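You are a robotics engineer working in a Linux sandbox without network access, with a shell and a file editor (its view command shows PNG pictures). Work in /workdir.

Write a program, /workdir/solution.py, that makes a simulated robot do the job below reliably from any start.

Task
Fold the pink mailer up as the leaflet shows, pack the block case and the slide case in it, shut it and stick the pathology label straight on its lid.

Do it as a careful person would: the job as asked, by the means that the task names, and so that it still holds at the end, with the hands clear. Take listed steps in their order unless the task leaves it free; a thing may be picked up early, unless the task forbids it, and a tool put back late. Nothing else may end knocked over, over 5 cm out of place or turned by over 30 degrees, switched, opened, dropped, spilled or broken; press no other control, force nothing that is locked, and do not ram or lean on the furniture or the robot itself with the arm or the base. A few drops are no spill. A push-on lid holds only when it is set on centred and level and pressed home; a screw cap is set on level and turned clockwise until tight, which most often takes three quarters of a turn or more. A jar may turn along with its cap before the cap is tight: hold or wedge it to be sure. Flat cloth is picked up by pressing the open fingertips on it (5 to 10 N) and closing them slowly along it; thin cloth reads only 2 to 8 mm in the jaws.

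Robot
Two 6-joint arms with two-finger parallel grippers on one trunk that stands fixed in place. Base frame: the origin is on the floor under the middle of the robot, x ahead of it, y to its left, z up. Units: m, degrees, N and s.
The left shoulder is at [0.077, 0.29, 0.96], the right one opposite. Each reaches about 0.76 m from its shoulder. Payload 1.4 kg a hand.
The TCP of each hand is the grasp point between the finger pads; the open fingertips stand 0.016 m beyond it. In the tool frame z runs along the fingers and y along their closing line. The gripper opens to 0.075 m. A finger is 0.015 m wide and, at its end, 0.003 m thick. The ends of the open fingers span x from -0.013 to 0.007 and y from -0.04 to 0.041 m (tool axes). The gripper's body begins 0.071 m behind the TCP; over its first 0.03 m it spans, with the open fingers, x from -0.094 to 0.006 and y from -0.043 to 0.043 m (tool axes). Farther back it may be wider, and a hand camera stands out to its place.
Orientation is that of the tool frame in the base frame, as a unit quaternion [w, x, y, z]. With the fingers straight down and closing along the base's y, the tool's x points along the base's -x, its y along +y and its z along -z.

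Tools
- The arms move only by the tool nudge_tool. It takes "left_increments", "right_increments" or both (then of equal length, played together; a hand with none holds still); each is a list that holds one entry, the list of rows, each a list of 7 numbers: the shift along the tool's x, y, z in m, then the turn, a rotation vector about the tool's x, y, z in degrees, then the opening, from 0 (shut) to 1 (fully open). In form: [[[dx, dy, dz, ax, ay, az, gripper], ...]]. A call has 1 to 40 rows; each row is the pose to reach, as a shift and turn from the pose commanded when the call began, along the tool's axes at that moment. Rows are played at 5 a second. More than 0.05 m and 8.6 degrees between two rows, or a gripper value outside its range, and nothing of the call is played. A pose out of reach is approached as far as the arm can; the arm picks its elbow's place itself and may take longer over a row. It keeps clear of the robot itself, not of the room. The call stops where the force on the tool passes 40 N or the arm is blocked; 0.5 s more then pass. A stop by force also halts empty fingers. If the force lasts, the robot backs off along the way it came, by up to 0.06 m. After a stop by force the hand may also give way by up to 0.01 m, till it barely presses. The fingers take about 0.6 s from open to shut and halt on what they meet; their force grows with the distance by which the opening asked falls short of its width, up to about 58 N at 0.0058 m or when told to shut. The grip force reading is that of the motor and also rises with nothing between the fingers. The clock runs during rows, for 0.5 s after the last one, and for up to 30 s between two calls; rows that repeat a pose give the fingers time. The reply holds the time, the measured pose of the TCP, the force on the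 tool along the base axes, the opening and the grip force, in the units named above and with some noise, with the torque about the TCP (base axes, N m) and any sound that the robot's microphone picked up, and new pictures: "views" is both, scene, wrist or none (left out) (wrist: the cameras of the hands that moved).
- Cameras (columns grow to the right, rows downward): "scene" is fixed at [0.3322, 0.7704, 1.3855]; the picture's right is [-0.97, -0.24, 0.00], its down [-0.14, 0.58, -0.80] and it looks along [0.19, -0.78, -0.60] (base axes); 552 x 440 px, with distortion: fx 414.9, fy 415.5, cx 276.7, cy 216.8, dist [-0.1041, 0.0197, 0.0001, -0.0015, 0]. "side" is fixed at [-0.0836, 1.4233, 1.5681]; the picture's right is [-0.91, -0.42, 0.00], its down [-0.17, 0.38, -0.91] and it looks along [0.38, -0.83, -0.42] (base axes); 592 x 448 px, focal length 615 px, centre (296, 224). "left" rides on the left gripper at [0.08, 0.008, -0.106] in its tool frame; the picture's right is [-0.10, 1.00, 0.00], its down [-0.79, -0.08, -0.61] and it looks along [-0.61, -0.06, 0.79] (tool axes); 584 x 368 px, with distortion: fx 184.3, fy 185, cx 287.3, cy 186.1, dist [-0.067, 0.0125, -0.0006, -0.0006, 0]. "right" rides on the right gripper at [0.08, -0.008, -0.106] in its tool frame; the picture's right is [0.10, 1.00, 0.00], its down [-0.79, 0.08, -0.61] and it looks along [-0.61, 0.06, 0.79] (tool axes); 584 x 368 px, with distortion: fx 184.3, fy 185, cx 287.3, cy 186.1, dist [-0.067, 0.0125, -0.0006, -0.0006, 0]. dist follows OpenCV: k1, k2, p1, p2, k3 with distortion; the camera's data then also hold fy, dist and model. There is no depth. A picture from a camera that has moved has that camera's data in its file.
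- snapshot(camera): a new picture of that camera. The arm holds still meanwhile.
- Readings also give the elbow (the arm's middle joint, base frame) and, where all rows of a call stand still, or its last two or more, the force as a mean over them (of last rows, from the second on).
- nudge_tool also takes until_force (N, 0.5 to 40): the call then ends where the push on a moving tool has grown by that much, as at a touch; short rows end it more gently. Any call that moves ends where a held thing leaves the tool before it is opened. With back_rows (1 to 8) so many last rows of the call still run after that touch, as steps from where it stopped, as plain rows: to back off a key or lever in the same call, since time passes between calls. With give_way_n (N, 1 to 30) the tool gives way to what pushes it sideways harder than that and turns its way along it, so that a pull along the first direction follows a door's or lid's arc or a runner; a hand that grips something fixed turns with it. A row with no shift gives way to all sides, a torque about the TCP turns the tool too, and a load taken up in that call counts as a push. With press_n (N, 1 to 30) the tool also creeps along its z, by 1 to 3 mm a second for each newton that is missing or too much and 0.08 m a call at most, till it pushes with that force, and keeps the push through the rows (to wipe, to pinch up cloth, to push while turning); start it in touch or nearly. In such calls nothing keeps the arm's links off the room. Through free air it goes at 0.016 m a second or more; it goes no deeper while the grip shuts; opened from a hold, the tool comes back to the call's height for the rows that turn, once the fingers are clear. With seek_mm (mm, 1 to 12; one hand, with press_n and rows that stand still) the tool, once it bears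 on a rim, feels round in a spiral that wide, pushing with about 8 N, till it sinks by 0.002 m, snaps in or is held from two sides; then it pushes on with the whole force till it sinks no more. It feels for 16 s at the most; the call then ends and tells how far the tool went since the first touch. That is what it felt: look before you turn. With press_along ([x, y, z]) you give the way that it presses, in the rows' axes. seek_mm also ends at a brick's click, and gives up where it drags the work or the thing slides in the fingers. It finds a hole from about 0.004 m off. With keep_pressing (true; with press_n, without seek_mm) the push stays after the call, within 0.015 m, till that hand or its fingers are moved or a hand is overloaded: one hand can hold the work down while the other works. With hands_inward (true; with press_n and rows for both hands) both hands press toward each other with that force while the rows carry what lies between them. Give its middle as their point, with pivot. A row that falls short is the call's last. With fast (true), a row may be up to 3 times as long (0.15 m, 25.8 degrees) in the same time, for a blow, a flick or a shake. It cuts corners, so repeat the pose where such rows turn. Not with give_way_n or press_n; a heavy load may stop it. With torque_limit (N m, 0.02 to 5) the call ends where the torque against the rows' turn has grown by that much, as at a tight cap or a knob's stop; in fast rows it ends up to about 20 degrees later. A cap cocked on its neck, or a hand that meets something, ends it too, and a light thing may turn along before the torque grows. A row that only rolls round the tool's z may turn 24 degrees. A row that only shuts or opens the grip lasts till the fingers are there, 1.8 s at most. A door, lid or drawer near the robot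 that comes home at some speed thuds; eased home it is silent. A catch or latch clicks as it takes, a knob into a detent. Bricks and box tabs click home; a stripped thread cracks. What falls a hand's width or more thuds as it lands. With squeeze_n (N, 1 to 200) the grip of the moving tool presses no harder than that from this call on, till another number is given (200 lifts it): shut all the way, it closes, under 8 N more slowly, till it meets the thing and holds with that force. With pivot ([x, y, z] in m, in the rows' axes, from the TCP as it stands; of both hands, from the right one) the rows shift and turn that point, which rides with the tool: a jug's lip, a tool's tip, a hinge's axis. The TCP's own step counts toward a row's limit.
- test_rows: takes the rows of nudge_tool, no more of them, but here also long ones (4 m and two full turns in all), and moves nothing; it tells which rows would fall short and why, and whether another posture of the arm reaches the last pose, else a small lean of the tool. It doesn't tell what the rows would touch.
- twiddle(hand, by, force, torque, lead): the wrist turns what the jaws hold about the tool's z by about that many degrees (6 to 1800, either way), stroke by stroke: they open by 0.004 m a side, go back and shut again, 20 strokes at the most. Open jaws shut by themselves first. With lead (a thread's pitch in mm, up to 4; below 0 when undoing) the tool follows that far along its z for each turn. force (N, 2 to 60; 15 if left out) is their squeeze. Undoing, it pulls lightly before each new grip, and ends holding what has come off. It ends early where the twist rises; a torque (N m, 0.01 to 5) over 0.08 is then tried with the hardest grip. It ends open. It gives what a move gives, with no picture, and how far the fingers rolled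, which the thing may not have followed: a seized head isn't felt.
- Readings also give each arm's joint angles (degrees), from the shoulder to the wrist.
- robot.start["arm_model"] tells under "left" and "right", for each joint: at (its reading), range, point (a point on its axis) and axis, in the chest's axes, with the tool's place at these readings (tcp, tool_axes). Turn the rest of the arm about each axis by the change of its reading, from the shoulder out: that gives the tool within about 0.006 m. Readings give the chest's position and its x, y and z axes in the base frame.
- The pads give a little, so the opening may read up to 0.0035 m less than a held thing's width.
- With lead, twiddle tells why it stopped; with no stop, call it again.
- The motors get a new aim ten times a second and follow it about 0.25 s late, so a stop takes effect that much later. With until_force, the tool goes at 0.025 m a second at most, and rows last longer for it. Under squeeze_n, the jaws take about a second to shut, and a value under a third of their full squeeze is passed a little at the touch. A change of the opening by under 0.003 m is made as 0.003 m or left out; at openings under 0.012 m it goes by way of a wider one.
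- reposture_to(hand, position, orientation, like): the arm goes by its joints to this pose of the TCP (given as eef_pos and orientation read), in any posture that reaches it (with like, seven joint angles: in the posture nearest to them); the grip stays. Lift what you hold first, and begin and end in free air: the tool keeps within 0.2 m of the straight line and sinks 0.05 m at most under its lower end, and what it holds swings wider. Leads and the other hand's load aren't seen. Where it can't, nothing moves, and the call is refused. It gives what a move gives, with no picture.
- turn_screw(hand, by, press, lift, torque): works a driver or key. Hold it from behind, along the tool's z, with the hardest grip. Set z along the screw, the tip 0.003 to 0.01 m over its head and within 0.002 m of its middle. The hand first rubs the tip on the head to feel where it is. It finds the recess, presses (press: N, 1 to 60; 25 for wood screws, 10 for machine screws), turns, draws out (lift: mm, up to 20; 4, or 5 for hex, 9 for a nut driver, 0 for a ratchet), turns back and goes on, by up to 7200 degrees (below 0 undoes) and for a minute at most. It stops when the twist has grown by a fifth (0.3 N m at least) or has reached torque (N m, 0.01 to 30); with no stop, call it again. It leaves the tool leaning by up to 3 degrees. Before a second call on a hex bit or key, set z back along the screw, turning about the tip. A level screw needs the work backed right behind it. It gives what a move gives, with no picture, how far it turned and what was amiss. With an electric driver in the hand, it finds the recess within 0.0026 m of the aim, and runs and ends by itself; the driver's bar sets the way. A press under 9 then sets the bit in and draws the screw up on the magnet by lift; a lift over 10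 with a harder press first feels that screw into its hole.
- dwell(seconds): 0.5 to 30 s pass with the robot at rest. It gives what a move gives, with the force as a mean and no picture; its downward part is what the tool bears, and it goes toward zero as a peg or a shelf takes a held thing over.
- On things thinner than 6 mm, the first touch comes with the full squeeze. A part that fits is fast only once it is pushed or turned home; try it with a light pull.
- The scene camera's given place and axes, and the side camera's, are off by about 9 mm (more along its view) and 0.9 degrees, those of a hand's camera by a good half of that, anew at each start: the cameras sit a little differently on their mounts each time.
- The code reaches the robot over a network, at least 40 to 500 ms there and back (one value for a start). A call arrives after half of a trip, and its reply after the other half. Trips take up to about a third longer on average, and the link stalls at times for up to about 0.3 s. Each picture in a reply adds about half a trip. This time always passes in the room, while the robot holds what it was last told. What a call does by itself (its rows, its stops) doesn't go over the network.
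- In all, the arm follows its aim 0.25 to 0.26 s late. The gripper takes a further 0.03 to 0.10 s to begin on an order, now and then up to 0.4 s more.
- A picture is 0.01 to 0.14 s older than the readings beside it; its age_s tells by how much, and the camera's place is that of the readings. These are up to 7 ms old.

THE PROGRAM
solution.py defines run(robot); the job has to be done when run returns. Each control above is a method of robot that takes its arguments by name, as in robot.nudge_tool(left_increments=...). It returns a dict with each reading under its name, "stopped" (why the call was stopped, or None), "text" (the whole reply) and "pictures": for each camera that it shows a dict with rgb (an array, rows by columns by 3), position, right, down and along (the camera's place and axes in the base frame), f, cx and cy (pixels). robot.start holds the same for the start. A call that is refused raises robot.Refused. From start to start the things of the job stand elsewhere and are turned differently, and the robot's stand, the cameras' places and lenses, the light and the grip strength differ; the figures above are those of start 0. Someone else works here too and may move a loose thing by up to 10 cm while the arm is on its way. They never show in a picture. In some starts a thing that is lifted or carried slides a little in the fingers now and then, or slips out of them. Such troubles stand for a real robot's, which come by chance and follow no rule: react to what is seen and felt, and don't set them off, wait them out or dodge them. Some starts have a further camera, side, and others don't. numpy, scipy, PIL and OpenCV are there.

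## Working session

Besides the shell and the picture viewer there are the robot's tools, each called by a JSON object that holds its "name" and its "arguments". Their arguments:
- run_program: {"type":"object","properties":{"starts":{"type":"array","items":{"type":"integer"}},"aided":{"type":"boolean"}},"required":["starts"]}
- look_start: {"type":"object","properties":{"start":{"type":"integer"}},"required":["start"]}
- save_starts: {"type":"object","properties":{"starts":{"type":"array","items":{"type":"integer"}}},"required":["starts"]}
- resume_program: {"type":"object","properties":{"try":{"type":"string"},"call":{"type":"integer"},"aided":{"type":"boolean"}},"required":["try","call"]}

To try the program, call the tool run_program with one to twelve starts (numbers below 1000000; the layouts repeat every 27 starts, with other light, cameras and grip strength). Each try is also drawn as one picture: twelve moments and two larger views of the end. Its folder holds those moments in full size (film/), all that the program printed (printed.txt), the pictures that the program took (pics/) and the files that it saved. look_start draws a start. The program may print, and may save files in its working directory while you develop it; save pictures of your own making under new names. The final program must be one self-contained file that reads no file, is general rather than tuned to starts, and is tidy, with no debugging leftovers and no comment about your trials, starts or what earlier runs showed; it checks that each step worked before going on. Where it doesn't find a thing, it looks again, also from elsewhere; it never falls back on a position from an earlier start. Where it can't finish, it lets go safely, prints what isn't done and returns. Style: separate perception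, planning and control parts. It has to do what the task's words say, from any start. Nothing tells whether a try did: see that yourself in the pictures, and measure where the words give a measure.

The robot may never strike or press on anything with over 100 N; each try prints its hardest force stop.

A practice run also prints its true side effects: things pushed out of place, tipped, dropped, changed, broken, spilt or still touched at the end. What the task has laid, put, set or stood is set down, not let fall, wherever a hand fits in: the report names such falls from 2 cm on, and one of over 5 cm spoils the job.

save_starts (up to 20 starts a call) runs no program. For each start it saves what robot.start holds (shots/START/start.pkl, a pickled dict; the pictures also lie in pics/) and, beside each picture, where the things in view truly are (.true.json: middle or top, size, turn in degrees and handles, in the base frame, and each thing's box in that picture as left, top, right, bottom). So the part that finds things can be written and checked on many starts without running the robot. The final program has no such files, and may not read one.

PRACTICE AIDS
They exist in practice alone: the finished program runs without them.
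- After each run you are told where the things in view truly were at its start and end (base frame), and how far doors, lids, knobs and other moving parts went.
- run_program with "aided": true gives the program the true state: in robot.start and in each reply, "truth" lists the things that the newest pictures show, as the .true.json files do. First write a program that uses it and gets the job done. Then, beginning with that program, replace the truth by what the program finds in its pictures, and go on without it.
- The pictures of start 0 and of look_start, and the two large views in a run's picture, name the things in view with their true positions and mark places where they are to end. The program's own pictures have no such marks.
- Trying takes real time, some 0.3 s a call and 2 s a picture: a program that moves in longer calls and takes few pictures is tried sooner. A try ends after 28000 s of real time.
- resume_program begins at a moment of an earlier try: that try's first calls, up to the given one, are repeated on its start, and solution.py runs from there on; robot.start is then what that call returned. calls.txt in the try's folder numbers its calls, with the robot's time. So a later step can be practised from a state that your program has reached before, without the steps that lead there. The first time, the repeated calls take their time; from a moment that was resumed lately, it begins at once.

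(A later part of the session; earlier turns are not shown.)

{"name": "run_program", "arguments": {"starts": [117,130,131,132,133,136,137,142,144,151,161,171], "aided": true}}

```text
start 117: the program ran to its end; ended at 603 s after 309 calls; force stops 0; side effects: none; picture: runs/089_start117/film.png
truly, at the start (base frame, m): pink mailer middle [0.484, 0.245, 0.741], turned -58.0 degrees; block case middle [0.637, -0.127, 0.758], turned -98.0 degrees; pink mailer inside top [0.488, 0.247, 0.743], turned -58.0 degrees; slide case middle [0.565, -0.117, 0.757], turned -98.0 degrees; pathology label middle [0.736, -0.141, 0.823], turned -98.0 degrees; pink mailer left front ear middle [0.361, 0.289, 0.741], turned to -0.0 degrees (shut 90.0, open 0.0); pink mailer front wall middle [0.414, 0.201, 0.741], turned to 0.0 degrees (shut 90.0, open 0.0); pink mailer left outer wall middle [0.424, 0.343, 0.741], turned to -0.0 degrees (shut 90.0, open 0.0); pink mailer left wall top middle [0.405, 0.372, 0.741], turned to -0.0 degrees (shut 90.0, open 0.0); pink mailer right front ear middle [0.469, 0.115, 0.741], turned to -0.0 degrees (shut 90.0, open 0.0); pink mailer left inner wall middle [0.387, 0.401, 0.741], turned to -0.0 degrees (shut 90.0, open 0.0); pink mailer left back ear middle [0.499, 0.375, 0.741], turned to 0.0 degrees (shut 90.0, open 0.0); pink mailer right outer wall middle [0.545, 0.147, 0.741], turned to -0.0 degrees (shut 90.0, open 0.0); pink mailer back wall middle [0.555, 0.289, 0.741], turned to -0.0 degrees (shut 90.0, open 0.0); pink mailer right wall top middle [0.563, 0.118, 0.741], turned to -0.0 degrees (shut 90.0, open 0.0); pink mailer right back ear middle [0.607, 0.201, 0.741], turned to 0.0 degrees (shut 90.0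, open 0.0)
truly, at the end (base frame, m): pink mailer middle [0.448, 0.114, 0.742], turned -93.0 degrees; block case middle [0.637, -0.127, 0.758], turned -98.0 degrees; pink mailer inside top [0.452, 0.114, 0.743], turned -93.0 degrees; slide case middle [0.565, -0.117, 0.757], turned -98.0 degrees; pathology label middle [0.736, -0.141, 0.823], turned -98.0 degrees; pink mailer left front ear middle [0.419, 0.194, 0.774], turned to 92.9 degrees (shut 90.0, open 0.0); pink mailer left inner wall middle [0.457, 0.298, 0.742], turned to 0.0 degrees (shut 90.0, open 0.0); pink mailer left wall top middle [0.456, 0.264, 0.742], turned to -0.0 degrees (shut 90.0, open 0.0); pink mailer left outer wall middle [0.454, 0.229, 0.742], turned to 0.2 degrees (shut 90.0, open 0.0); pink mailer front wall middle [0.393, 0.117, 0.772], turned to 82.2 degrees (shut 90.0, open 0.0); pink mailer left back ear middle [0.534, 0.187, 0.764], turned to 97.4 degrees (shut 90.0, open 0.0); pink mailer right front ear middle [0.411, 0.036, 0.774], turned to 89.9 degrees (shut 90.0, open 0.0); pink mailer back wall middle [0.531, 0.11, 0.742], turned to 0.0 degrees (shut 90.0, open 0.0); pink mailer right inner wall middle [0.439, -0.069, 0.742], turned to 0.0 degrees (shut 90.0, open 0.0); pink mailer left lid wing middle [0.617, 0.201, 0.742], turned to 0.2 degrees (shut 90.0, open 0.0); pink mailer right wall top middle [0.441, -0.036, 0.742], turned to -0.0 degrees (shut 90.0, open 0.0)
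truly, parts that move: pink mailer left front ear turns from 90 (shut) to 0 (open) degrees: -0 at the start, -25.9 to 158.3 on the way, 92.9 at the end; pink mailer front wall turns from 90 (shut) to 0 (open) degrees: 0 at the start, 0 to 145.5 on the way, 82.2 at the end; pink mailer left outer wall turns from 90 (shut) to 0 (open) degrees: -0 at the start, -0 to 0.3 on the way, 0.2 at the end; pink mailer left wall top turns from 90 (shut) to 0 (open) degrees: -0 at the start, -0 to -0 on the way, -0 at the end; pink mailer right front ear turns from 90 (shut) to 0 (open) degrees: -0 at the start, -25 to 161.1 on the way, 89.9 at the end; pink mailer left inner wall turns from 90 (shut) to 0 (open) degrees: -0 at the start, -0 to -0 on the way, 0 at the end; pink mailer left back ear turns from 90 (shut) to 0 (open) degrees: 0 at the start, 0 to 169.8 on the way, 97.4 at the end; pink mailer right outer wall turns from 90 (shut) to 0 (open) degrees: -0 at the start, -0 to 0.6 on the way, 0.4 at the end
Stopped: bending the right back ear up did not work. Not done: bending the right back ear up, folding the right back ear, making the back and right walls, making the left wall, packing the block case, packing the slide case, folding the tuck flap, folding the right wing, folding the left wing, shutting the lid, peeling the label off, laying the label on the lid, pressing the label down.

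start 130: the program ran to its end; ended at 1003 s after 457 calls; force stops 0; side effects: none; picture: runs/089_start130/film.png
truly, at the start (base frame, m): pink mailer middle [0.371, 0.142, 0.741], turned -62.0 degrees; block case middle [0.481, -0.243, 0.758], turned -96.0 degrees; pink mailer inside top [0.374, 0.143, 0.743], turned -62.0 degrees; slide case middle [0.409, -0.235, 0.757], turned -96.0 degrees; pathology label middle [0.581, -0.254, 0.823], turned -96.0 degrees; pink mailer front wall middle [0.298, 0.103, 0.741], turned to 0.0 degrees (shut 90.0, open 0.0); pink mailer right front ear middle [0.346, 0.013, 0.741], turned to -0.0 degrees (shut 90.0, open 0.0); pink mailer left front ear middle [0.251, 0.194, 0.741], turned to -0.0 degrees (shut 90.0, open 0.0); pink mailer right outer wall middle [0.424, 0.04, 0.741], turned to -0.0 degrees (shut 90.0, open 0.0); pink mailer left outer wall middle [0.317, 0.243, 0.741], turned to -0.0 degrees (shut 90.0, open 0.0); pink mailer back wall middle [0.444, 0.18, 0.741], turned to -0.0 degrees (shut 90.0, open 0.0); pink mailer right wall top middle [0.441, 0.009, 0.741], turned to -0.0 degrees (shut 90.0, open 0.0); pink mailer left wall top middle [0.301, 0.274, 0.741], turned to -0.0 degrees (shut 90.0, open 0.0); pink mailer right back ear middle [0.491, 0.089, 0.741], turned to 0.0 degrees (shut 90.0, open 0.0); pink mailer right inner wall middle [0.456, -0.021, 0.741], turned to -0.0 degrees (shut 90.0, open 0.0); pink mailer left back ear middle [0.395, 0.27, 0.741], turned to 0.0 degrees (shut 90.0, open 0.0)
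truly, at the end (base frame, m): pink mailer middle [0.411, 0.032, 0.741], turned -90.0 degrees; block case middle [0.419, 0.001, 0.753], turned -179.0 degrees; pink mailer inside top [0.415, 0.032, 0.743], turned -90.0 degrees; slide case middle [0.418, 0.057, 0.752], turned -180.0 degrees; pathology label middle [0.413, 0.011, 0.804], turned -90.0 degrees; pink mailer left wall top middle [0.411, 0.112, 0.805], turned to 83.1 degrees (shut 90.0, open 0.0); pink mailer left front ear middle [0.382, 0.112, 0.772], turned to 89.5 degrees (shut 90.0, open 0.0); pink mailer left outer wall middle [0.411, 0.115, 0.773], turned to 89.6 degrees (shut 90.0, open 0.0); pink mailer left inner wall middle [0.411, 0.108, 0.775], turned to 96.2 degrees (shut 90.0, open 0.0); pink mailer left lid wing middle [0.413, 0.1, 0.78], turned to 100.3 degrees (shut 90.0, open 0.0); pink mailer left back ear middle [0.439, 0.112, 0.771], turned to 89.5 degrees (shut 90.0, open 0.0); dispatch board middle [0.531, -0.248, 0.744], turned -96.0 degrees; pink mailer right wall top middle [0.411, -0.048, 0.805], turned to 81.1 degrees (shut 90.0, open 0.0); pink mailer right front ear middle [0.382, -0.048, 0.772], turned to 89.5 degrees (shut 90.0, open 0.0); pink mailer right outer wall middle [0.411, -0.052, 0.773], turned to 89.6 degrees (shut 90.0, open 0.0); pink mailer front wall middle [0.359, 0.032, 0.773], turned to 89.2 degrees (shut 90.0, open 0.0)
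truly, parts that move: pink mailer front wall turns from 90 (shut) to 0 (open) degrees: 0 at the start, 0 to 145.7 on the way, 89.2 at the end; pink mailer right front ear turns from 90 (shut) to 0 (open) degrees: -0 at the start, -25.5 to 159.3 on the way, 89.5 at the end; pink mailer left front ear turns from 90 (shut) to 0 (open) degrees: -0 at the start, -25.9 to 158.2 on the way, 89.5 at the end; pink mailer right outer wall turns from 90 (shut) to 0 (open) degrees: -0 at the start, -0 to 90.6 on the way, 89.6 at the end; pink mailer left outer wall turns from 90 (shut) to 0 (open) degrees: -0 at the start, -0 to 90.4 on the way, 89.6 at the end; pink mailer back wall turns from 90 (shut) to 0 (open) degrees: -0 at the start, -0 to 91.2 on the way, 91.2 at the end; pink mailer right wall top turns from 90 (shut) to 0 (open) degrees: -0 at the start, -0 to 98.4 on the way, 81.1 at the end; pink mailer left wall top turns from 90 (shut) to 0 (open) degrees: -0 at the start, -0 to 98.1 on the way, 83.1 at the end

start 131: the program ran to its end; ended at 1305 s after 578 calls; force stops 0; side effects: none; picture: runs/089_start131/film.png
truly, at the start (base frame, m): pink mailer middle [0.454, 0.133, 0.741], turned -138.0 degrees; block case middle [0.527, -0.247, 0.758], turned -86.0 degrees; pink mailer inside top [0.456, 0.13, 0.743], turned -138.0 degrees; slide case middle [0.455, -0.252, 0.757], turned -86.0 degrees; pathology label middle [0.627, -0.241, 0.823], turned -86.0 degrees; pink mailer right inner wall middle [0.318, 0.009, 0.741], turned to -0.0 degrees (shut 90.0, open 0.0); pink mailer right wall top middle [0.343, 0.032, 0.741], turned to -0.0 degrees (shut 90.0, open 0.0); pink mailer right front ear middle [0.323, 0.124,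 0.741], turned to -0.0 degrees (shut 90.0, open 0.0); pink mailer right outer wall middle [0.369, 0.055, 0.741], turned to -0.0 degrees (shut 90.0, open 0.0); pink mailer right back ear middle [0.433, 0.003, 0.741], turned to 0.0 degrees (shut 90.0, open 0.0); pink mailer front wall middle [0.398, 0.194, 0.741], turned to 0.0 degrees (shut 90.0, open 0.0); pink mailer back wall middle [0.51, 0.071, 0.741], turned to -0.0 degrees (shut 90.0, open 0.0); pink mailer right lid wing middle [0.494, -0.053, 0.741], turned to 0.0 degrees (shut 90.0, open 0.0); pink mailer left front ear middle [0.474, 0.262, 0.741], turned to -0.0 degrees (shut 90.0, open 0.0); pink mailer lid middle [0.565, 0.011, 0.741], turned to -0.0 degrees (shut 90.0, open 0.0); pink mailer left outer wall middle [0.538, 0.21, 0.741], turned to -0.0 degrees (shut 90.0, open 0.0)
truly, at the end (base frame, m): pink mailer middle [0.417, 0.062, 0.741], turned -86.0 degrees; block case middle [0.428, 0.034, 0.753], turned -174.0 degrees; pink mailer inside top [0.421, 0.062, 0.743], turned -86.0 degrees; slide case middle [0.422, 0.088, 0.752], turned -174.0 degrees; pathology label middle [0.419, 0.041, 0.804], turned -85.0 degrees; pink mailer left wall top middle [0.41, 0.142, 0.805], turned to 81.9 degrees (shut 90.0, open 0.0); pink mailer left front ear middle [0.381, 0.14, 0.772], turned to 89.5 degrees (shut 90.0, open 0.0); pink mailer left outer wall middle [0.41, 0.145, 0.773], turned to 89.6 degrees (shut 90.0, open 0.0); pink mailer left inner wall middle [0.411, 0.138, 0.775], turned to 97.4 degrees (shut 90.0, open 0.0); pink mailer left lid wing middle [0.413, 0.129, 0.78], turned to 101.0 degrees (shut 90.0, open 0.0); pink mailer left back ear middle [0.439, 0.144, 0.771], turned to 89.5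 degrees (shut 90.0, open 0.0); pink mailer lid middle [0.417, 0.062, 0.802], turned to 91.5 degrees (shut 90.0, open 0.0); pink mailer front wall middle [0.365, 0.058, 0.773], turned to 89.2 degrees (shut 90.0, open 0.0); pink mailer tuck flap middle [0.368, 0.058, 0.772], turned to 88.1 degrees (shut 90.0, open 0.0); dispatch board middle [0.577, -0.244, 0.744], turned -86.0 degrees; pink mailer back wall middle [0.467, 0.066, 0.773], turned to 91.2 degrees (shut 90.0, open 0.0)
truly, parts that move: pink mailer right inner wall turns from 90 (shut) to 0 (open) degrees: -0 at the start, -0 to 98.6 on the way, 97.1 at the end; pink mailer right wall top turns from 90 (shut) to 0 (open) degrees: -0 at the start, -0.2 to 98.1 on the way, 82.2 at the end; pink mailer right front ear turns from 90 (shut) to 0 (open) degrees: -0 at the start, -27.9 to 158.9 on the way, 89.5 at the end; pink mailer right outer wall turns from 90 (shut) to 0 (open) degrees: -0 at the start, -0 to 90.5 on the way, 89.6 at the end; pink mailer right back ear turns from 90 (shut) to 0 (open) degrees: 0 at the start, -0.1 to 170.2 on the way, 89.5 at the end; pink mailer front wall turns from 90 (shut) to 0 (open) degrees: 0 at the start, 0 to 146.5 on the way, 89.2 at the end; pink mailer back wall turns from 90 (shut) to 0 (open) degrees: -0 at the start, -0.3 to 91.2 on the way, 91.2 at the end; pink mailer right lid wing turns from 90 (shut) to 0 (open) degrees: 0 at the start, 0 to 172 on the way, 100.9 at the end

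start 132: the program ran to its end; ended at 1123 s after 483 calls; force stops 0; side effects: none; picture: runs/089_start132/film.png
truly, at the start (base frame, m): pink mailer middle [0.487, 0.24, 0.741], turned -67.0 degrees; block case middle [0.583, -0.13, 0.758], turned -97.0 degrees; pink mailer inside top [0.491, 0.241, 0.743], turned -67.0 degrees; slide case middle [0.511, -0.121, 0.757], turned -97.0 degrees; pathology label middle [0.683, -0.141, 0.823], turned -97.0 degrees; pink mailer front wall middle [0.411, 0.208, 0.741], turned to 0.0 degrees (shut 90.0, open 0.0); pink mailer right front ear middle [0.452, 0.114, 0.741], turned to -0.0 degrees (shut 90.0, open 0.0); pink mailer left front ear middle [0.372, 0.303, 0.741], turned to -0.0 degrees (shut 90.0, open 0.0); pink mailer right outer wall middle [0.532, 0.134, 0.741], turned to -0.0 degrees (shut 90.0, open 0.0); pink mailer left outer wall middle [0.443, 0.346, 0.741], turned to -0.0 degrees (shut 90.0, open 0.0); pink mailer right wall top middle [0.545, 0.102, 0.741], turned to -0.0 degrees (shut 90.0, open 0.0); pink mailer left wall top middle [0.429, 0.378, 0.741], turned to -0.0 degrees (shut 90.0, open 0.0); pink mailer right inner wall middle [0.559, 0.07, 0.741], turned to -0.0 degrees (shut 90.0, open 0.0); pink mailer left inner wall middle [0.416, 0.409, 0.741], turned to -0.0 degrees (shut 90.0, open 0.0); pink mailer back wall middle [0.564, 0.272, 0.741], turned to -0.0 degrees (shut 90.0, open 0.0); pink mailer right back ear middle [0.602, 0.177, 0.741], turned to 0.0 degrees (shut 90.0, open 0.0)
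truly, at the end (base frame, m): pink mailer middle [0.418, 0.056, 0.741], turned -87.0 degrees; block case middle [0.428, 0.027, 0.753], turned -175.0 degrees; pink mailer inside top [0.422, 0.056, 0.743], turned -87.0 degrees; slide case middle [0.424, 0.082, 0.752], turned -175.0 degrees; pathology label middle [0.424, 0.034, 0.804], turned -87.0 degrees; pink mailer left wall top middle [0.414, 0.136, 0.805], turned to 82.1 degrees (shut 90.0, open 0.0); pink mailer left front ear middle [0.385, 0.134, 0.772], turned to 89.5 degrees (shut 90.0, open 0.0); pink mailer left outer wall middle [0.414, 0.139, 0.773], turned to 89.6 degrees (shut 90.0, open 0.0); pink mailer left inner wall middle [0.415, 0.132, 0.775], turned to 97.2 degrees (shut 90.0, open 0.0); pink mailer left lid wing middle [0.416, 0.123, 0.78], turned to 100.9 degrees (shut 90.0, open 0.0); pink mailer left back ear middle [0.443, 0.137, 0.771], turned to 89.5 degrees (shut 90.0, open 0.0); pink mailer right wall top middle [0.422, -0.025, 0.805], turned to 82.5 degrees (shut 90.0, open 0.0); pink mailer right front ear middle [0.393, -0.026, 0.772], turned to 89.5 degrees (shut 90.0, open 0.0); pink mailer front wall middle [0.367, 0.053, 0.773], turned to 89.2 degrees (shut 90.0, open 0.0); pink mailer tuck flap middle [0.37, 0.053, 0.772], turned to 88.1 degrees (shut 90.0, open 0.0); pink mailer lid middle [0.419, 0.056, 0.802], turned to 91.5 degrees (shut 90.0, open 0.0)
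truly, parts that move: pink mailer front wall turns from 90 (shut) to 0 (open) degrees: 0 at the start, 0 to 146.5 on the way, 89.2 at the end; pink mailer right front ear turns from 90 (shut) to 0 (open) degrees: -0 at the start, -27.8 to 159.3 on the way, 89.5 at the end; pink mailer left front ear turns from 90 (shut) to 0 (open) degrees: -0 at the start, -27.9 to 159.5 on the way, 89.5 at the end; pink mailer right outer wall turns from 90 (shut) to 0 (open) degrees: -0 at the start, -0.3 to 90.5 on the way, 89.6 at the end; pink mailer left outer wall turns from 90 (shut) to 0 (open) degrees: -0 at the start, -0.1 to 90.4 on the way, 89.6 at the end; pink mailer right wall top turns from 90 (shut) to 0 (open) degrees: -0 at the start, -0.3 to 98.2 on the way, 82.5 at the end; pink mailer left wall top turns from 90 (shut) to 0 (open) degrees: -0 at the start, -0 to 98.3 on the way, 82.1 at the end; pink mailer right inner wall turns from 90 (shut) to 0 (open) degrees: -0 at the start, -1.6 to 101.6 on the way, 96.8 at the end

start 133: the program ran to its end; ended at 1068 s after 500 calls; force stops 0; side effects: none; picture: runs/089_start133/film.png
truly, at the start (base frame, m): pink mailer middle [0.371, 0.222, 0.741], turned -115.0 degrees; block case middle [0.528, -0.182, 0.758], turned -86.0 degrees; pink mailer inside top [0.374, 0.221, 0.743], turned -115.0 degrees; slide case middle [0.456, -0.187, 0.757], turned -86.0 degrees; pathology label middle [0.628, -0.176, 0.823], turned -86.0 degrees; pink mailer right outer wall middle [0.323, 0.118, 0.741], turned to -0.0 degrees (shut 90.0, open 0.0); pink mailer right wall top middle [0.308, 0.086, 0.741], turned to -0.0 degrees (shut 90.0, open 0.0); pink mailer right front ear middle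 [0.254, 0.163, 0.741], turned to -0.0 degrees (shut 90.0, open 0.0); pink mailer right inner wall middle [0.294, 0.055, 0.741], turned to -0.0 degrees (shut 90.0, open 0.0); pink mailer right back ear middle [0.402, 0.095, 0.741], turned to 0.0 degrees (shut 90.0, open 0.0); pink mailer front wall middle [0.295, 0.257, 0.741], turned to 0.0 degrees (shut 90.0, open 0.0); pink mailer back wall middle [0.446, 0.188, 0.741], turned to -0.0 degrees (shut 90.0, open 0.0); pink mailer right lid wing middle [0.48, 0.068, 0.741], turned to 0.0 degrees (shut 90.0, open 0.0); pink mailer lid middle [0.52, 0.154, 0.741], turned to -0.0 degrees (shut 90.0, open 0.0); pink mailer left front ear middle [0.339, 0.35, 0.741], turned to -0.0 degrees (shut 90.0, open 0.0); pink mailer left outer wall middle [0.418, 0.327, 0.741], turned to -0.0 degrees (shut 90.0, open 0.0)
truly, at the end (base frame, m): pink mailer middle [0.419, 0.046, 0.741], turned -89.0 degrees; block case middle [0.425, 0.018, 0.753], turned -175.0 degrees; pink mailer inside top [0.423, 0.046, 0.743], turned -89.0 degrees; slide case middle [0.423, 0.074, 0.752], turned -177.0 degrees; pathology label middle [0.421, 0.024, 0.804], turned -90.0 degrees; pink mailer left wall top middle [0.418, 0.126, 0.805], turned to 80.9 degrees (shut 90.0, open 0.0); pink mailer left front ear middle [0.389, 0.125, 0.772], turned to 89.5 degrees (shut 90.0, open 0.0); pink mailer left outer wall middle [0.418, 0.129, 0.773], turned to 89.6 degrees (shut 90.0, open 0.0); pink mailer left inner wall middle [0.418, 0.122, 0.775], turned to 98.4 degrees (shut 90.0, open 0.0); pink mailer left lid wing middle [0.42, 0.113, 0.78], turned to 100.4 degrees (shut 90.0, open 0.0); pink mailer left back ear middle [0.447, 0.126, 0.771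], turned to 89.5 degrees (shut 90.0, open 0.0); pink mailer right wall top middle [0.42, -0.035, 0.804], turned to 92.7 degrees (shut 90.0, open 0.0); pink mailer front wall middle [0.367, 0.045, 0.773], turned to 89.2 degrees (shut 90.0, open 0.0); pink mailer tuck flap middle [0.37, 0.045, 0.772], turned to 88.1 degrees (shut 90.0, open 0.0); pink mailer lid middle [0.42, 0.046, 0.802], turned to 91.5 degrees (shut 90.0, open 0.0); pink mailer right front ear middle [0.391, -0.035, 0.772], turned to 89.4 degrees (shut 90.0, open 0.0)
truly, parts that move: pink mailer right outer wall turns from 90 (shut) to 0 (open) degrees: -0 at the start, -0 to 90.5 on the way, 89.6 at the end; pink mailer right wall top turns from 90 (shut) to 0 (open) degrees: -0 at the start, -0 to 99.1 on the way, 92.7 at the end; pink mailer right front ear turns from 90 (shut) to 0 (open) degrees: -0 at the start, -27.9 to 156.7 on the way, 89.4 at the end; pink mailer right inner wall turns from 90 (shut) to 0 (open) degrees: -0 at the start, -0 to 110 on the way, 86.7 at the end; pink mailer right back ear turns from 90 (shut) to 0 (open) degrees: 0 at the start, 0 to 172 on the way, 89.5 at the end; pink mailer front wall turns from 90 (shut) to 0 (open) degrees: 0 at the start, 0 to 146.7 on the way, 89.2 at the end; pink mailer back wall turns from 90 (shut) to 0 (open) degrees: -0 at the start, -0 to 91.2 on the way, 91.2 at the end; pink mailer right lid wing turns from 90 (shut) to 0 (open) degrees: 0 at the start, -0.2 to 172 on the way, 100.6 at the end

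start 136: the program ran to its end; ended at 1156 s after 464 calls; force stops 0; side effects: none; picture: runs/089_start136/film.png
truly, at the start (base frame, m): pink mailer middle [0.478, 0.057, 0.741], turned -112.0 degrees; block case middle [0.638, -0.224, 0.758], turned -95.0 degrees; pink mailer inside top [0.482, 0.055, 0.743], turned -112.0 degrees; slide case middle [0.566, -0.217, 0.757], turned -95.0 degrees; pathology label middle [0.738, -0.233, 0.823], turned -95.0 degrees; pink mailer right front ear middle [0.364, -0.007, 0.741], turned to -0.0 degrees (shut 90.0, open 0.0); pink mailer front wall middle [0.402, 0.088, 0.741], turned to 0.0 degrees (shut 90.0, open 0.0); pink mailer right inner wall middle [0.409, -0.113, 0.741], turned to -0.0 degrees (shut 90.0, open 0.0); pink mailer right wall top middle [0.422, -0.082, 0.741], turned to -0.0 degrees (shut 90.0, open 0.0); pink mailer left front ear middle [0.442, 0.182, 0.741], turned to -0.0 degrees (shut 90.0, open 0.0); pink mailer right outer wall middle [0.435, -0.05, 0.741], turned to -0.0 degrees (shut 90.0, open 0.0); pink mailer right back ear middle [0.515, -0.069, 0.741], turned to 0.0 degrees (shut 90.0, open 0.0); pink mailer left outer wall middle [0.522, 0.163, 0.741], turned to -0.0 degrees (shut 90.0, open 0.0); pink mailer left wall top middle [0.535, 0.195, 0.741], turned to -0.0 degrees (shut 90.0, open 0.0); pink mailer back wall middle [0.555, 0.025, 0.741], turned to -0.0 degrees (shut 90.0, open 0.0); pink mailer right lid wing middle [0.594, -0.094, 0.741], turned to 0.0 degrees (shut 90.0, open 0.0)
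truly, at the end (base frame, m): pink mailer middle [0.484, 0.063, 0.741], turned -94.0 degrees; block case middle [0.49, 0.037, 0.753], turned 178.0 degrees; pink mailer inside top [0.488, 0.062, 0.743], turned -94.0 degrees; slide case middle [0.493, 0.093, 0.752], turned 178.0 degrees; pathology label middle [0.484, 0.038, 0.804], turned -95.0 degrees; pink mailer left front ear middle [0.461, 0.145, 0.772], turned to 89.5 degrees (shut 90.0, open 0.0); pink mailer left wall top middle [0.49, 0.143, 0.805], turned to 79.7 degrees (shut 90.0, open 0.0); pink mailer left outer wall middle [0.49, 0.146, 0.773], turned to 89.6 degrees (shut 90.0, open 0.0); pink mailer left inner wall middle [0.49, 0.139, 0.775], turned to 99.5 degrees (shut 90.0, open 0.0); pink mailer left lid wing middle [0.491, 0.13, 0.78], turned to 101.3 degrees (shut 90.0, open 0.0); pink mailer left back ear middle [0.518, 0.141, 0.771], turned to 89.5 degrees (shut 90.0, open 0.0); pink mailer front wall middle [0.433, 0.066, 0.773], turned to 89.2 degrees (shut 90.0, open 0.0); pink mailer tuck flap middle [0.436, 0.066, 0.772], turned to 88.1 degrees (shut 90.0, open 0.0); pink mailer lid middle [0.485, 0.063, 0.802], turned to 91.5 degrees (shut 90.0, open 0.0); pink mailer right wall top middle [0.479, -0.017, 0.805], turned to 81.5 degrees (shut 90.0, open 0.0); pink mailer back wall middle [0.535, 0.059, 0.773], turned to 91.2 degrees (shut 90.0, open 0.0)
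truly, parts that move: pink mailer right front ear turns from 90 (shut) to 0 (open) degrees: -0 at the start, -27.9 to 160.7 on the way, 89.5 at the end; pink mailer front wall turns from 90 (shut) to 0 (open) degrees: 0 at the start, 0 to 146.5 on the way, 89.2 at the end; pink mailer right inner wall turns from 90 (shut) to 0 (open) degrees: -0 at the start, -0 to 100 on the way, 97.7 at the end; pink mailer right wall top turns from 90 (shut) to 0 (open) degrees: -0 at the start, -0.1 to 98.1 on the way, 81.5 at the end; pink mailer left front ear turns from 90 (shut) to 0 (open) degrees: -0 at the start, -27.9 to 155.9 on the way, 89.5 at the end; pink mailer right outer wall turns from 90 (shut) to 0 (open) degrees: -0 at the start, -0 to 90.5 on the way, 89.6 at the end; pink mailer right back ear turns from 90 (shut) to 0 (open) degrees: 0 at the start, 0 to 167.6 on the way, 89.5 at the end; pink mailer left outer wall turns from 90 (shut) to 0 (open) degrees: -0 at the start, -0 to 90.4 on the way, 89.6 at the end

start 137: the program ran to its end; ended at 1347 s after 576 calls; force stops 1, the hardest at 40 N; side effects: none; picture: runs/089_start137/film.png
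truly, at the start (base frame, m): pink mailer middle [0.404, 0.277, 0.741], turned -104.0 degrees; block case middle [0.47, -0.11, 0.758], turned -90.0 degrees; pink mailer inside top [0.408, 0.277, 0.743], turned -104.0 degrees; slide case middle [0.398, -0.11, 0.757], turned -90.0 degrees; pathology label middle [0.571, -0.11, 0.823], turned -90.0 degrees; pink mailer right front ear middle [0.3, 0.198, 0.741], turned to -0.0 degrees (shut 90.0, open 0.0); pink mailer front wall middle [0.324, 0.297, 0.741], turned to 0.0 degrees (shut 90.0, open 0.0); pink mailer right outer wall middle [0.377, 0.166, 0.741], turned to -0.0 degrees (shut 90.0, open 0.0); pink mailer right wall top middle [0.368, 0.132, 0.741], turned to -0.0 degrees (shut 90.0, open 0.0); pink mailer right inner wall middle [0.36, 0.099, 0.741], turned to -0.0 degrees (shut 90.0, open 0.0); pink mailer left front ear middle [0.35, 0.397, 0.741], turned to -0.0 degrees (shut 90.0, open 0.0); pink mailer right back ear middle [0.459, 0.158, 0.741], turned to 0.0 degrees (shut 90.0, open 0.0); pink mailer back wall middle [0.485, 0.257, 0.741], turned to -0.0 degrees (shut 90.0, open 0.0); pink mailer left outer wall middle [0.432, 0.389, 0.741], turned to -0.0 degrees (shut 90.0, open 0.0); pink mailer left wall top middle [0.441, 0.423, 0.741], turned to -0.0 degrees (shut 90.0, open 0.0); pink mailer left back ear middle [0.508, 0.357, 0.741], turned to 0.0 degrees (shut 90.0, open 0.0)
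truly, at the end (base frame, m): pink mailer middle [0.418, 0.088, 0.741], turned -90.0 degrees; block case middle [0.429, 0.06, 0.753], turned -178.0 degrees; pink mailer inside top [0.422, 0.088, 0.743], turned -90.0 degrees; slide case middle [0.424, 0.118, 0.752], turned -177.0 degrees; pathology label middle [0.422, 0.069, 0.804], turned -90.0 degrees; pink mailer left wall top middle [0.417, 0.169, 0.805], turned to 82.2 degrees (shut 90.0, open 0.0); pink mailer left front ear middle [0.388, 0.168, 0.772], turned to 89.5 degrees (shut 90.0, open 0.0); pink mailer left outer wall middle [0.417, 0.172, 0.773], turned to 89.6 degrees (shut 90.0, open 0.0); pink mailer left inner wall middle [0.417, 0.165, 0.775], turned to 97.1 degrees (shut 90.0, open 0.0); pink mailer left lid wing middle [0.419, 0.156, 0.78], turned to 101.1 degrees (shut 90.0, open 0.0); pink mailer left back ear middle [0.446, 0.168, 0.771], turned to 89.5 degrees (shut 90.0, open 0.0); pink mailer front wall middle [0.366, 0.088, 0.773], turned to 89.2 degrees (shut 90.0, open 0.0); pink mailer tuck flap middle [0.369, 0.088, 0.772], turned to 88.1 degrees (shut 90.0, open 0.0); pink mailer lid middle [0.418, 0.088, 0.802], turned to 91.5 degrees (shut 90.0, open 0.0); pink mailer back wall middle [0.468, 0.088, 0.773], turned to 91.2 degrees (shut 90.0, open 0.0); dispatch board middle [0.52, -0.11, 0.744], turned -90.0 degrees
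truly, parts that move: pink mailer right front ear turns from 90 (shut) to 0 (open) degrees: -0 at the start, -28.5 to 161.2 on the way, 89.5 at the end; pink mailer front wall turns from 90 (shut) to 0 (open) degrees: 0 at the start, 0 to 147.3 on the way, 89.2 at the end; pink mailer right outer wall turns from 90 (shut) to 0 (open) degrees: -0 at the start, -0 to 90.4 on the way, 89.6 at the end; pink mailer right wall top turns from 90 (shut) to 0 (open) degrees: -0 at the start, -0.1 to 91.2 on the way, 84.1 at the end; pink mailer right inner wall turns from 90 (shut) to 0 (open) degrees: -0 at the start, -0 to 110.8 on the way, 95.2 at the end; pink mailer left front ear turns from 90 (shut) to 0 (open) degrees: -0 at the start, -30.9 to 156.5 on the way, 89.5 at the end; pink mailer right back ear turns from 90 (shut) to 0 (open) degrees: 0 at the start, 0 to 165.8 on the way, 89.5 at the end; pink mailer back wall turns from 90 (shut) to 0 (open) degrees: -0 at the start, -0 to 91.2 on the way, 91.2 at the end

start 142: the program ran to its end; ended at 1065 s after 473 calls; force stops 0; side effects: none; picture: runs/089_start142/film.png
truly, at the start (base frame, m): pink mailer middle [0.344, 0.199, 0.741], turned -131.0 degrees; block case middle [0.474, -0.135, 0.758], turned -91.0 degrees; pink mailer inside top [0.347, 0.196, 0.743], turned -131.0 degrees; slide case middle [0.402, -0.134, 0.757], turned -91.0 degrees; pathology label middle [0.574, -0.137, 0.823], turned -91.0 degrees; pink mailer right outer wall middle [0.268, 0.113, 0.741], turned to -0.0 degrees (shut 90.0, open 0.0); pink mailer right lid wing middle [0.404, 0.019, 0.741], turned to 0.0 degrees (shut 90.0, open 0.0); pink mailer right wall top middle [0.245, 0.087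, 0.741], turned to -0.0 degrees (shut 90.0, open 0.0); pink mailer right back ear middle [0.337, 0.068, 0.741], turned to 0.0 degrees (shut 90.0, open 0.0); pink mailer right front ear middle [0.215, 0.176, 0.741], turned to -0.0 degrees (shut 90.0, open 0.0); pink mailer back wall middle [0.406, 0.144, 0.741], turned to -0.0 degrees (shut 90.0, open 0.0); pink mailer front wall middle [0.282, 0.254, 0.741], turned to 0.0 degrees (shut 90.0, open 0.0); pink mailer right inner wall middle [0.222, 0.061, 0.741], turned to -0.0 degrees (shut 90.0, open 0.0); dispatch board middle [0.524, -0.136, 0.744], turned -91.0 degrees; pink mailer lid middle [0.467, 0.09, 0.741], turned to -0.0 degrees (shut 90.0, open 0.0); pink mailer left outer wall middle [0.42, 0.285, 0.741], turned to -0.0 degrees (shut 90.0, open 0.0)
truly, at the end (base frame, m): pink mailer middle [0.449, 0.053, 0.741], turned -92.0 degrees; block case middle [0.453, 0.024, 0.753], turned 178.0 degrees; pink mailer inside top [0.453, 0.053, 0.743], turned -92.0 degrees; slide case middle [0.455, 0.08, 0.752], turned 178.0 degrees; pathology label middle [0.448, 0.033, 0.804], turned -92.0 degrees; pink mailer left wall top middle [0.452, 0.133, 0.805], turned to 80.6 degrees (shut 90.0, open 0.0); pink mailer left front ear middle [0.422, 0.134, 0.772], turned to 89.5 degrees (shut 90.0, open 0.0); pink mailer left outer wall middle [0.452, 0.137, 0.773], turned to 89.6 degrees (shut 90.0, open 0.0); pink mailer left inner wall middle [0.451, 0.129, 0.775], turned to 98.6 degrees (shut 90.0, open 0.0); pink mailer left lid wing middle [0.453, 0.121, 0.78], turned to 100.9 degrees (shut 90.0, open 0.0); pink mailer left back ear middle [0.48, 0.132, 0.771], turned to 89.5 degrees (shut 90.0, open 0.0); pink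 mailer front wall middle [0.397, 0.055, 0.773], turned to 89.2 degrees (shut 90.0, open 0.0); pink mailer tuck flap middle [0.4, 0.055, 0.772], turned to 88.1 degrees (shut 90.0, open 0.0); pink mailer lid middle [0.449, 0.053, 0.802], turned to 91.5 degrees (shut 90.0, open 0.0); pink mailer back wall middle [0.499, 0.051, 0.773], turned to 91.2 degrees (shut 90.0, open 0.0); dispatch board middle [0.524, -0.136, 0.744], turned -91.0 degrees
truly, parts that move: pink mailer right outer wall turns from 90 (shut) to 0 (open) degrees: -0 at the start, -0.1 to 90.6 on the way, 89.6 at the end; pink mailer right lid wing turns from 90 (shut) to 0 (open) degrees: 0 at the start, 0 to 170.5 on the way, 101.1 at the end; pink mailer right wall top turns from 90 (shut) to 0 (open) degrees: -0 at the start, -0 to 97.3 on the way, 83 at the end; pink mailer right back ear turns from 90 (shut) to 0 (open) degrees: 0 at the start, 0 to 168.1 on the way, 89.5 at the end; pink mailer right front ear turns from 90 (shut) to 0 (open) degrees: -0 at the start, -20.7 to 158 on the way, 89.5 at the end; pink mailer back wall turns from 90 (shut) to 0 (open) degrees: -0 at the start, -0 to 91.2 on the way, 91.2 at the end; pink mailer front wall turns from 90 (shut) to 0 (open) degrees: 0 at the start, 0 to 143.9 on the way, 89.2 at the end; pink mailer right inner wall turns from 90 (shut) to 0 (open) degrees: -0 at the start, -0 to 109.4 on the way, 96.3 at the end

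start 144: the program ran to its end; ended at 1127 s after 502 calls; force stops 0; side effects: none; picture: runs/089_start144/film.png
truly, at the start (base frame, m): pink mailer middle [0.484, 0.245, 0.741], turned -58.0 degrees; block case middle [0.637, -0.127, 0.758], turned -98.0 degrees; pink mailer inside top [0.488, 0.247, 0.743], turned -58.0 degrees; slide case middle [0.565, -0.117, 0.757], turned -98.0 degrees; pathology label middle [0.736, -0.141, 0.823], turned -98.0 degrees; pink mailer left front ear middle [0.361, 0.289, 0.741], turned to -0.0 degrees (shut 90.0, open 0.0); pink mailer front wall middle [0.414, 0.201, 0.741], turned to 0.0 degrees (shut 90.0, open 0.0); pink mailer left outer wall middle [0.424, 0.343, 0.741], turned to -0.0 degrees (shut 90.0, open 0.0); pink mailer left wall top middle [0.405, 0.372, 0.741], turned to -0.0 degrees (shut 90.0, open 0.0); pink mailer left inner wall middle [0.387, 0.401, 0.741], turned to -0.0 degrees (shut 90.0, open 0.0); pink mailer right front ear middle [0.469, 0.115, 0.741], turned to -0.0 degrees (shut 90.0, open 0.0); pink mailer left back ear middle [0.499, 0.375, 0.741], turned to 0.0 degrees (shut 90.0, open 0.0); pink mailer right outer wall middle [0.545, 0.147, 0.741], turned to -0.0 degrees (shut 90.0, open 0.0); pink mailer back wall middle [0.555, 0.289, 0.741], turned to -0.0 degrees (shut 90.0, open 0.0); pink mailer right wall top middle [0.563, 0.118, 0.741], turned to -0.0 degrees (shut 90.0, open 0.0); pink mailer right back ear middle [0.607, 0.201, 0.741], turned to 0.0 degrees (shut 90.0, open 0.0)
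truly, at the end (base frame, m): pink mailer middle [0.463, 0.02, 0.741], turned -92.0 degrees; block case middle [0.469, -0.01, 0.753], turned -179.0 degrees; pink mailer inside top [0.467, 0.019, 0.743], turned -92.0 degrees; slide case middle [0.468, 0.045, 0.752], turned -180.0 degrees; pathology label middle [0.464, 0.0, 0.804], turned -92.0 degrees; pink mailer left wall top middle [0.465, 0.1, 0.805], turned to 81.3 degrees (shut 90.0, open 0.0); pink mailer left front ear middle [0.436, 0.1, 0.772], turned to 89.5 degrees (shut 90.0, open 0.0); pink mailer left outer wall middle [0.465, 0.103, 0.773], turned to 89.6 degrees (shut 90.0, open 0.0); pink mailer left inner wall middle [0.465, 0.096, 0.775], turned to 98.0 degrees (shut 90.0, open 0.0); pink mailer left lid wing middle [0.467, 0.089, 0.779], turned to 95.7 degrees (shut 90.0, open 0.0); pink mailer left back ear middle [0.494, 0.099, 0.771], turned to 89.5 degrees (shut 90.0, open 0.0); pink mailer right wall top middle [0.461, -0.061, 0.805], turned to 83.4 degrees (shut 90.0, open 0.0); pink mailer right front ear middle [0.432, -0.06, 0.772], turned to 89.5 degrees (shut 90.0, open 0.0); pink mailer front wall middle [0.411, 0.021, 0.773], turned to 89.2 degrees (shut 90.0, open 0.0); pink mailer tuck flap middle [0.414, 0.021, 0.772], turned to 88.1 degrees (shut 90.0, open 0.0); pink mailer right outer wall middle [0.461, -0.064, 0.773], turned to 89.6 degrees (shut 90.0, open 0.0)
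truly, parts that move: pink mailer left front ear turns from 90 (shut) to 0 (open) degrees: -0 at the start, -23.7 to 157.4 on the way, 89.5 at the end; pink mailer front wall turns from 90 (shut) to 0 (open) degrees: 0 at the start, 0 to 144.6 on the way, 89.2 at the end; pink mailer left outer wall turns from 90 (shut) to 0 (open) degrees: -0 at the start, -0 to 90.4 on the way, 89.6 at the end; pink mailer left wall top turns from 90 (shut) to 0 (open) degrees: -0 at the start, -0 to 98.2 on the way, 81.3 at the end; pink mailer left inner wall turns from 90 (shut) to 0 (open) degrees: -0 at the start, -0 to 109.5 on the way, 98 at the end; pink mailer right front ear turns from 90 (shut) to 0 (open) degrees: -0 at the start, -22.5 to 162.1 on the way, 89.5 at the end; pink mailer left back ear turns from 90 (shut) to 0 (open) degrees: 0 at the start, 0 to 172 on the way, 89.5 at the end; pink mailer right outer wall turns from 90 (shut) to 0 (open) degrees: -0 at the start, -0 to 90.5 on the way, 89.6 at the end

start 151: the program ran to its end; ended at 1230 s after 498 calls; force stops 0; side effects: none; picture: runs/089_start151/film.png
truly, at the start (base frame, m): pink mailer middle [0.475, 0.225, 0.741], turned -80.0 degrees; block case middle [0.612, -0.126, 0.758], turned -99.0 degrees; pink mailer inside top [0.479, 0.225, 0.743], turned -80.0 degrees; slide case middle [0.541, -0.115, 0.757], turned -99.0 degrees; pathology label middle [0.712, -0.142, 0.823], turned -99.0 degrees; pink mailer front wall middle [0.394, 0.21, 0.741], turned to 0.0 degrees (shut 90.0, open 0.0); pink mailer left front ear middle [0.377, 0.312, 0.741], turned to -0.0 degrees (shut 90.0, open 0.0); pink mailer right front ear middle [0.412, 0.11, 0.741], turned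 to -0.0 degrees (shut 90.0, open 0.0); pink mailer left outer wall middle [0.455, 0.338, 0.741], turned to -0.0 degrees (shut 90.0, open 0.0); pink mailer right outer wall middle [0.495, 0.111, 0.741], turned to -0.0 degrees (shut 90.0, open 0.0); pink mailer left wall top middle [0.45, 0.372, 0.741], turned to -0.0 degrees (shut 90.0, open 0.0); pink mailer right wall top middle [0.501, 0.077, 0.741], turned to -0.0 degrees (shut 90.0, open 0.0); pink mailer left inner wall middle [0.444, 0.406, 0.741], turned to -0.0 degrees (shut 90.0, open 0.0); pink mailer right inner wall middle [0.507, 0.044, 0.741], turned to -0.0 degrees (shut 90.0, open 0.0); pink mailer back wall middle [0.557, 0.239, 0.741], turned to -0.0 degrees (shut 90.0, open 0.0); pink mailer left back ear middle [0.538, 0.34, 0.741], turned to 0.0 degrees (shut 90.0, open 0.0)
truly, at the end (base frame, m): pink mailer middle [0.437, 0.036, 0.741], turned -88.0 degrees; block case middle [0.446, 0.007, 0.753], turned -177.0 degrees; pink mailer inside top [0.441, 0.036, 0.743], turned -88.0 degrees; slide case middle [0.442, 0.062, 0.752], turned -177.0 degrees; pathology label middle [0.439, 0.018, 0.804], turned -87.0 degrees; pink mailer left wall top middle [0.435, 0.116, 0.805], turned to 80.8 degrees (shut 90.0, open 0.0); pink mailer left front ear middle [0.406, 0.115, 0.772], turned to 89.5 degrees (shut 90.0, open 0.0); pink mailer left outer wall middle [0.435, 0.119, 0.773], turned to 89.6 degrees (shut 90.0, open 0.0); pink mailer left inner wall middle [0.435, 0.112, 0.775], turned to 98.5 degrees (shut 90.0, open 0.0); pink mailer left lid wing middle [0.437, 0.103, 0.78], turned to 101.4 degrees (shut 90.0, open 0.0); pink mailer left back ear middle [0.463, 0.117, 0.771], turned to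 89.5 degrees (shut 90.0, open 0.0); pink mailer right wall top middle [0.44, -0.044, 0.805], turned to 82.6 degrees (shut 90.0, open 0.0); pink mailer right front ear middle [0.411, -0.045, 0.772], turned to 89.5 degrees (shut 90.0, open 0.0); pink mailer right outer wall middle [0.44, -0.048, 0.773], turned to 89.6 degrees (shut 90.0, open 0.0); pink mailer front wall middle [0.386, 0.034, 0.773], turned to 89.2 degrees (shut 90.0, open 0.0); pink mailer lid middle [0.438, 0.036, 0.802], turned to 91.5 degrees (shut 90.0, open 0.0)
truly, parts that move: pink mailer front wall turns from 90 (shut) to 0 (open) degrees: 0 at the start, 0 to 145 on the way, 89.2 at the end; pink mailer left front ear turns from 90 (shut) to 0 (open) degrees: -0 at the start, -23.9 to 157.8 on the way, 89.5 at the end; pink mailer right front ear turns from 90 (shut) to 0 (open) degrees: -0 at the start, -23.5 to 162.1 on the way, 89.5 at the end; pink mailer left outer wall turns from 90 (shut) to 0 (open) degrees: -0 at the start, -0 to 90.4 on the way, 89.6 at the end; pink mailer right outer wall turns from 90 (shut) to 0 (open) degrees: -0 at the start, -0 to 90.6 on the way, 89.6 at the end; pink mailer left wall top turns from 90 (shut) to 0 (open) degrees: -0 at the start, -0 to 98.9 on the way, 80.8 at the end; pink mailer right wall top turns from 90 (shut) to 0 (open) degrees: -0 at the start, -0.2 to 98.2 on the way, 82.6 at the end; pink mailer left inner wall turns from 90 (shut) to 0 (open) degrees: -0 at the start, -0 to 99.7 on the way, 98.5 at the end

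start 161: the program ran to its end; ended at 1099 s after 470 calls; force stops 0; side effects: none; picture: runs/089_start161/film.png
truly, at the start (base frame, m): pink mailer middle [0.478, 0.182, 0.741], turned -104.0 degrees; block case middle [0.624, -0.191, 0.758], turned -100.0 degrees; pink mailer inside top [0.482, 0.181, 0.743], turned -104.0 degrees; slide case middle [0.553, -0.179, 0.757], turned -100.0 degrees; pathology label middle [0.723, -0.209, 0.823], turned -100.0 degrees; pink mailer right front ear middle [0.374, 0.102, 0.741], turned to -0.0 degrees (shut 90.0, open 0.0); pink mailer front wall middle [0.398, 0.202, 0.741], turned to 0.0 degrees (shut 90.0, open 0.0); pink mailer right outer wall middle [0.45, 0.071, 0.741], turned to -0.0 degrees (shut 90.0, open 0.0); pink mailer right wall top middle [0.442, 0.037, 0.741], turned to -0.0 degrees (shut 90.0, open 0.0); pink mailer right inner wall middle [0.434, 0.004, 0.741], turned to -0.0 degrees (shut 90.0, open 0.0); pink mailer left front ear middle [0.423, 0.301, 0.741], turned to -0.0 degrees (shut 90.0, open 0.0); pink mailer right back ear middle [0.533, 0.063, 0.741], turned to 0.0 degrees (shut 90.0, open 0.0); pink mailer back wall middle [0.559, 0.162, 0.741], turned to -0.0 degrees (shut 90.0, open 0.0); pink mailer left outer wall middle [0.506, 0.294, 0.741], turned to -0.0 degrees (shut 90.0, open 0.0); pink mailer left wall top middle [0.514, 0.328, 0.741], turned to -0.0 degrees (shut 90.0, open 0.0); pink mailer left back ear middle [0.582, 0.262, 0.741], turned to 0.0 degrees (shut 90.0, open 0.0)
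truly, at the end (base frame, m): pink mailer middle [0.456, 0.022, 0.741], turned -89.0 degrees; block case middle [0.463, -0.005, 0.753], turned -176.0 degrees; pink mailer inside top [0.46, 0.022, 0.743], turned -89.0 degrees; slide case middle [0.46, 0.052, 0.752], turned -176.0 degrees; pathology label middle [0.456, -0.002, 0.804], turned -89.0 degrees; pink mailer left wall top middle [0.454, 0.103, 0.805], turned to 80.9 degrees (shut 90.0, open 0.0); pink mailer left front ear middle [0.425, 0.102, 0.772], turned to 89.5 degrees (shut 90.0, open 0.0); pink mailer left outer wall middle [0.454, 0.106, 0.773], turned to 89.6 degrees (shut 90.0, open 0.0); pink mailer left inner wall middle [0.454, 0.099, 0.775], turned to 98.4 degrees (shut 90.0, open 0.0); pink mailer left lid wing middle [0.456, 0.09, 0.78], turned to 100.4 degrees (shut 90.0, open 0.0); pink mailer left back ear middle [0.482, 0.103, 0.771], turned to 89.5 degrees (shut 90.0, open 0.0); pink mailer right wall top middle [0.458, -0.058, 0.805], turned to 81.2 degrees (shut 90.0, open 0.0); pink mailer right front ear middle [0.428, -0.058, 0.772], turned to 89.5 degrees (shut 90.0, open 0.0); pink mailer right outer wall middle [0.458, -0.061, 0.773], turned to 89.6 degrees (shut 90.0, open 0.0); pink mailer front wall middle [0.404, 0.021, 0.773], turned to 89.2 degrees (shut 90.0, open 0.0); pink mailer tuck flap middle [0.407, 0.021, 0.772], turned to 88.1 degrees (shut 90.0, open 0.0)
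truly, parts that move: pink mailer right front ear turns from 90 (shut) to 0 (open) degrees: -0 at the start, -21.9 to 161.7 on the way, 89.5 at the end; pink mailer front wall turns from 90 (shut) to 0 (open) degrees: 0 at the start, 0 to 144.4 on the way, 89.2 at the end; pink mailer right outer wall turns from 90 (shut) to 0 (open) degrees: -0 at the start, -0.4 to 90.4 on the way, 89.6 at the end; pink mailer right wall top turns from 90 (shut) to 0 (open) degrees: -0 at the start, -0 to 97.9 on the way, 81.2 at the end; pink mailer right inner wall turns from 90 (shut) to 0 (open) degrees: -0 at the start, -0 to 102.2 on the way, 98 at the end; pink mailer left front ear turns from 90 (shut) to 0 (open) degrees: -0 at the start, -24.1 to 157.5 on the way, 89.5 at the end; pink mailer right back ear turns from 90 (shut) to 0 (open) degrees: 0 at the start, 0 to 159 on the way, 89.5 at the end; pink mailer back wall turns from 90 (shut) to 0 (open) degrees: -0 at the start, -0.1 to 91.2 on the way, 91.2 at the end

start 171: the program ran to its end; ended at 1098 s after 462 calls; force stops 0; side effects: none; picture: runs/089_start171/film.png
truly, at the start (base frame, m): pink mailer middle [0.484, 0.245, 0.741], turned -58.0 degrees; block case middle [0.637, -0.127, 0.758], turned -98.0 degrees; pink mailer inside top [0.488, 0.247, 0.743], turned -58.0 degrees; slide case middle [0.565, -0.117, 0.757], turned -98.0 degrees; pathology label middle [0.736, -0.141, 0.823], turned -98.0 degrees; pink mailer front wall middle [0.414, 0.201, 0.741], turned to 0.0 degrees (shut 90.0, open 0.0); pink mailer left front ear middle [0.361, 0.289, 0.741], turned to -0.0 degrees (shut 90.0, open 0.0); pink mailer right front ear middle [0.469, 0.115, 0.741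], turned to -0.0 degrees (shut 90.0, open 0.0); pink mailer left outer wall middle [0.424, 0.343, 0.741], turned to -0.0 degrees (shut 90.0, open 0.0); pink mailer right outer wall middle [0.545, 0.147, 0.741], turned to -0.0 degrees (shut 90.0, open 0.0); pink mailer left wall top middle [0.405, 0.372, 0.741], turned to -0.0 degrees (shut 90.0, open 0.0); pink mailer right wall top middle [0.563, 0.118, 0.741], turned to -0.0 degrees (shut 90.0, open 0.0); pink mailer left inner wall middle [0.387, 0.401, 0.741], turned to -0.0 degrees (shut 90.0, open 0.0); pink mailer right inner wall middle [0.581, 0.089, 0.741], turned to -0.0 degrees (shut 90.0, open 0.0); pink mailer back wall middle [0.555, 0.289, 0.741], turned to -0.0 degrees (shut 90.0, open 0.0); pink mailer left back ear middle [0.499, 0.375, 0.741], turned to 0.0 degrees (shut 90.0, open 0.0)
truly, at the end (base frame, m): pink mailer middle [0.463, 0.022, 0.741], turned -92.0 degrees; block case middle [0.469, -0.008, 0.753], turned -178.0 degrees; pink mailer inside top [0.467, 0.021, 0.743], turned -92.0 degrees; slide case middle [0.468, 0.046, 0.752], turned -179.0 degrees; pathology label middle [0.461, -0.001, 0.804], turned -92.0 degrees; pink mailer left wall top middle [0.465, 0.102, 0.805], turned to 81.9 degrees (shut 90.0, open 0.0); pink mailer left front ear middle [0.436, 0.102, 0.772], turned to 89.5 degrees (shut 90.0, open 0.0); pink mailer left outer wall middle [0.465, 0.105, 0.773], turned to 89.6 degrees (shut 90.0, open 0.0); pink mailer left inner wall middle [0.465, 0.098, 0.775], turned to 97.4 degrees (shut 90.0, open 0.0); pink mailer left lid wing middle [0.466, 0.09, 0.779], turned to 98.7 degrees (shut 90.0, open 0.0); pink mailer left back ear middle [0.493, 0.101, 0.771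], turned to 89.5 degrees (shut 90.0, open 0.0); pink mailer right wall top middle [0.46, -0.059, 0.805], turned to 82.0 degrees (shut 90.0, open 0.0); pink mailer front wall middle [0.411, 0.023, 0.773], turned to 89.2 degrees (shut 90.0, open 0.0); pink mailer right front ear middle [0.431, -0.058, 0.772], turned to 89.5 degrees (shut 90.0, open 0.0); pink mailer tuck flap middle [0.414, 0.023, 0.772], turned to 88.1 degrees (shut 90.0, open 0.0); pink mailer lid middle [0.463, 0.022, 0.802], turned to 91.5 degrees (shut 90.0, open 0.0)
truly, parts that move: pink mailer front wall turns from 90 (shut) to 0 (open) degrees: 0 at the start, 0 to 146 on the way, 89.2 at the end; pink mailer left front ear turns from 90 (shut) to 0 (open) degrees: -0 at the start, -27.5 to 156.8 on the way, 89.5 at the end; pink mailer right front ear turns from 90 (shut) to 0 (open) degrees: -0 at the start, -26.4 to 162.6 on the way, 89.5 at the end; pink mailer left outer wall turns from 90 (shut) to 0 (open) degrees: -0 at the start, -0 to 90.4 on the way, 89.6 at the end; pink mailer right outer wall turns from 90 (shut) to 0 (open) degrees: -0 at the start, -0 to 90.5 on the way, 89.6 at the end; pink mailer left wall top turns from 90 (shut) to 0 (open) degrees: -0 at the start, -0.1 to 98.3 on the way, 81.9 at the end; pink mailer right wall top turns from 90 (shut) to 0 (open) degrees: -0 at the start, -0.1 to 98.9 on the way, 82 at the end; pink mailer left inner wall turns from 90 (shut) to 0 (open) degrees: -0 at the start, -0 to 98.6 on the way, 97.4 at the end
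```

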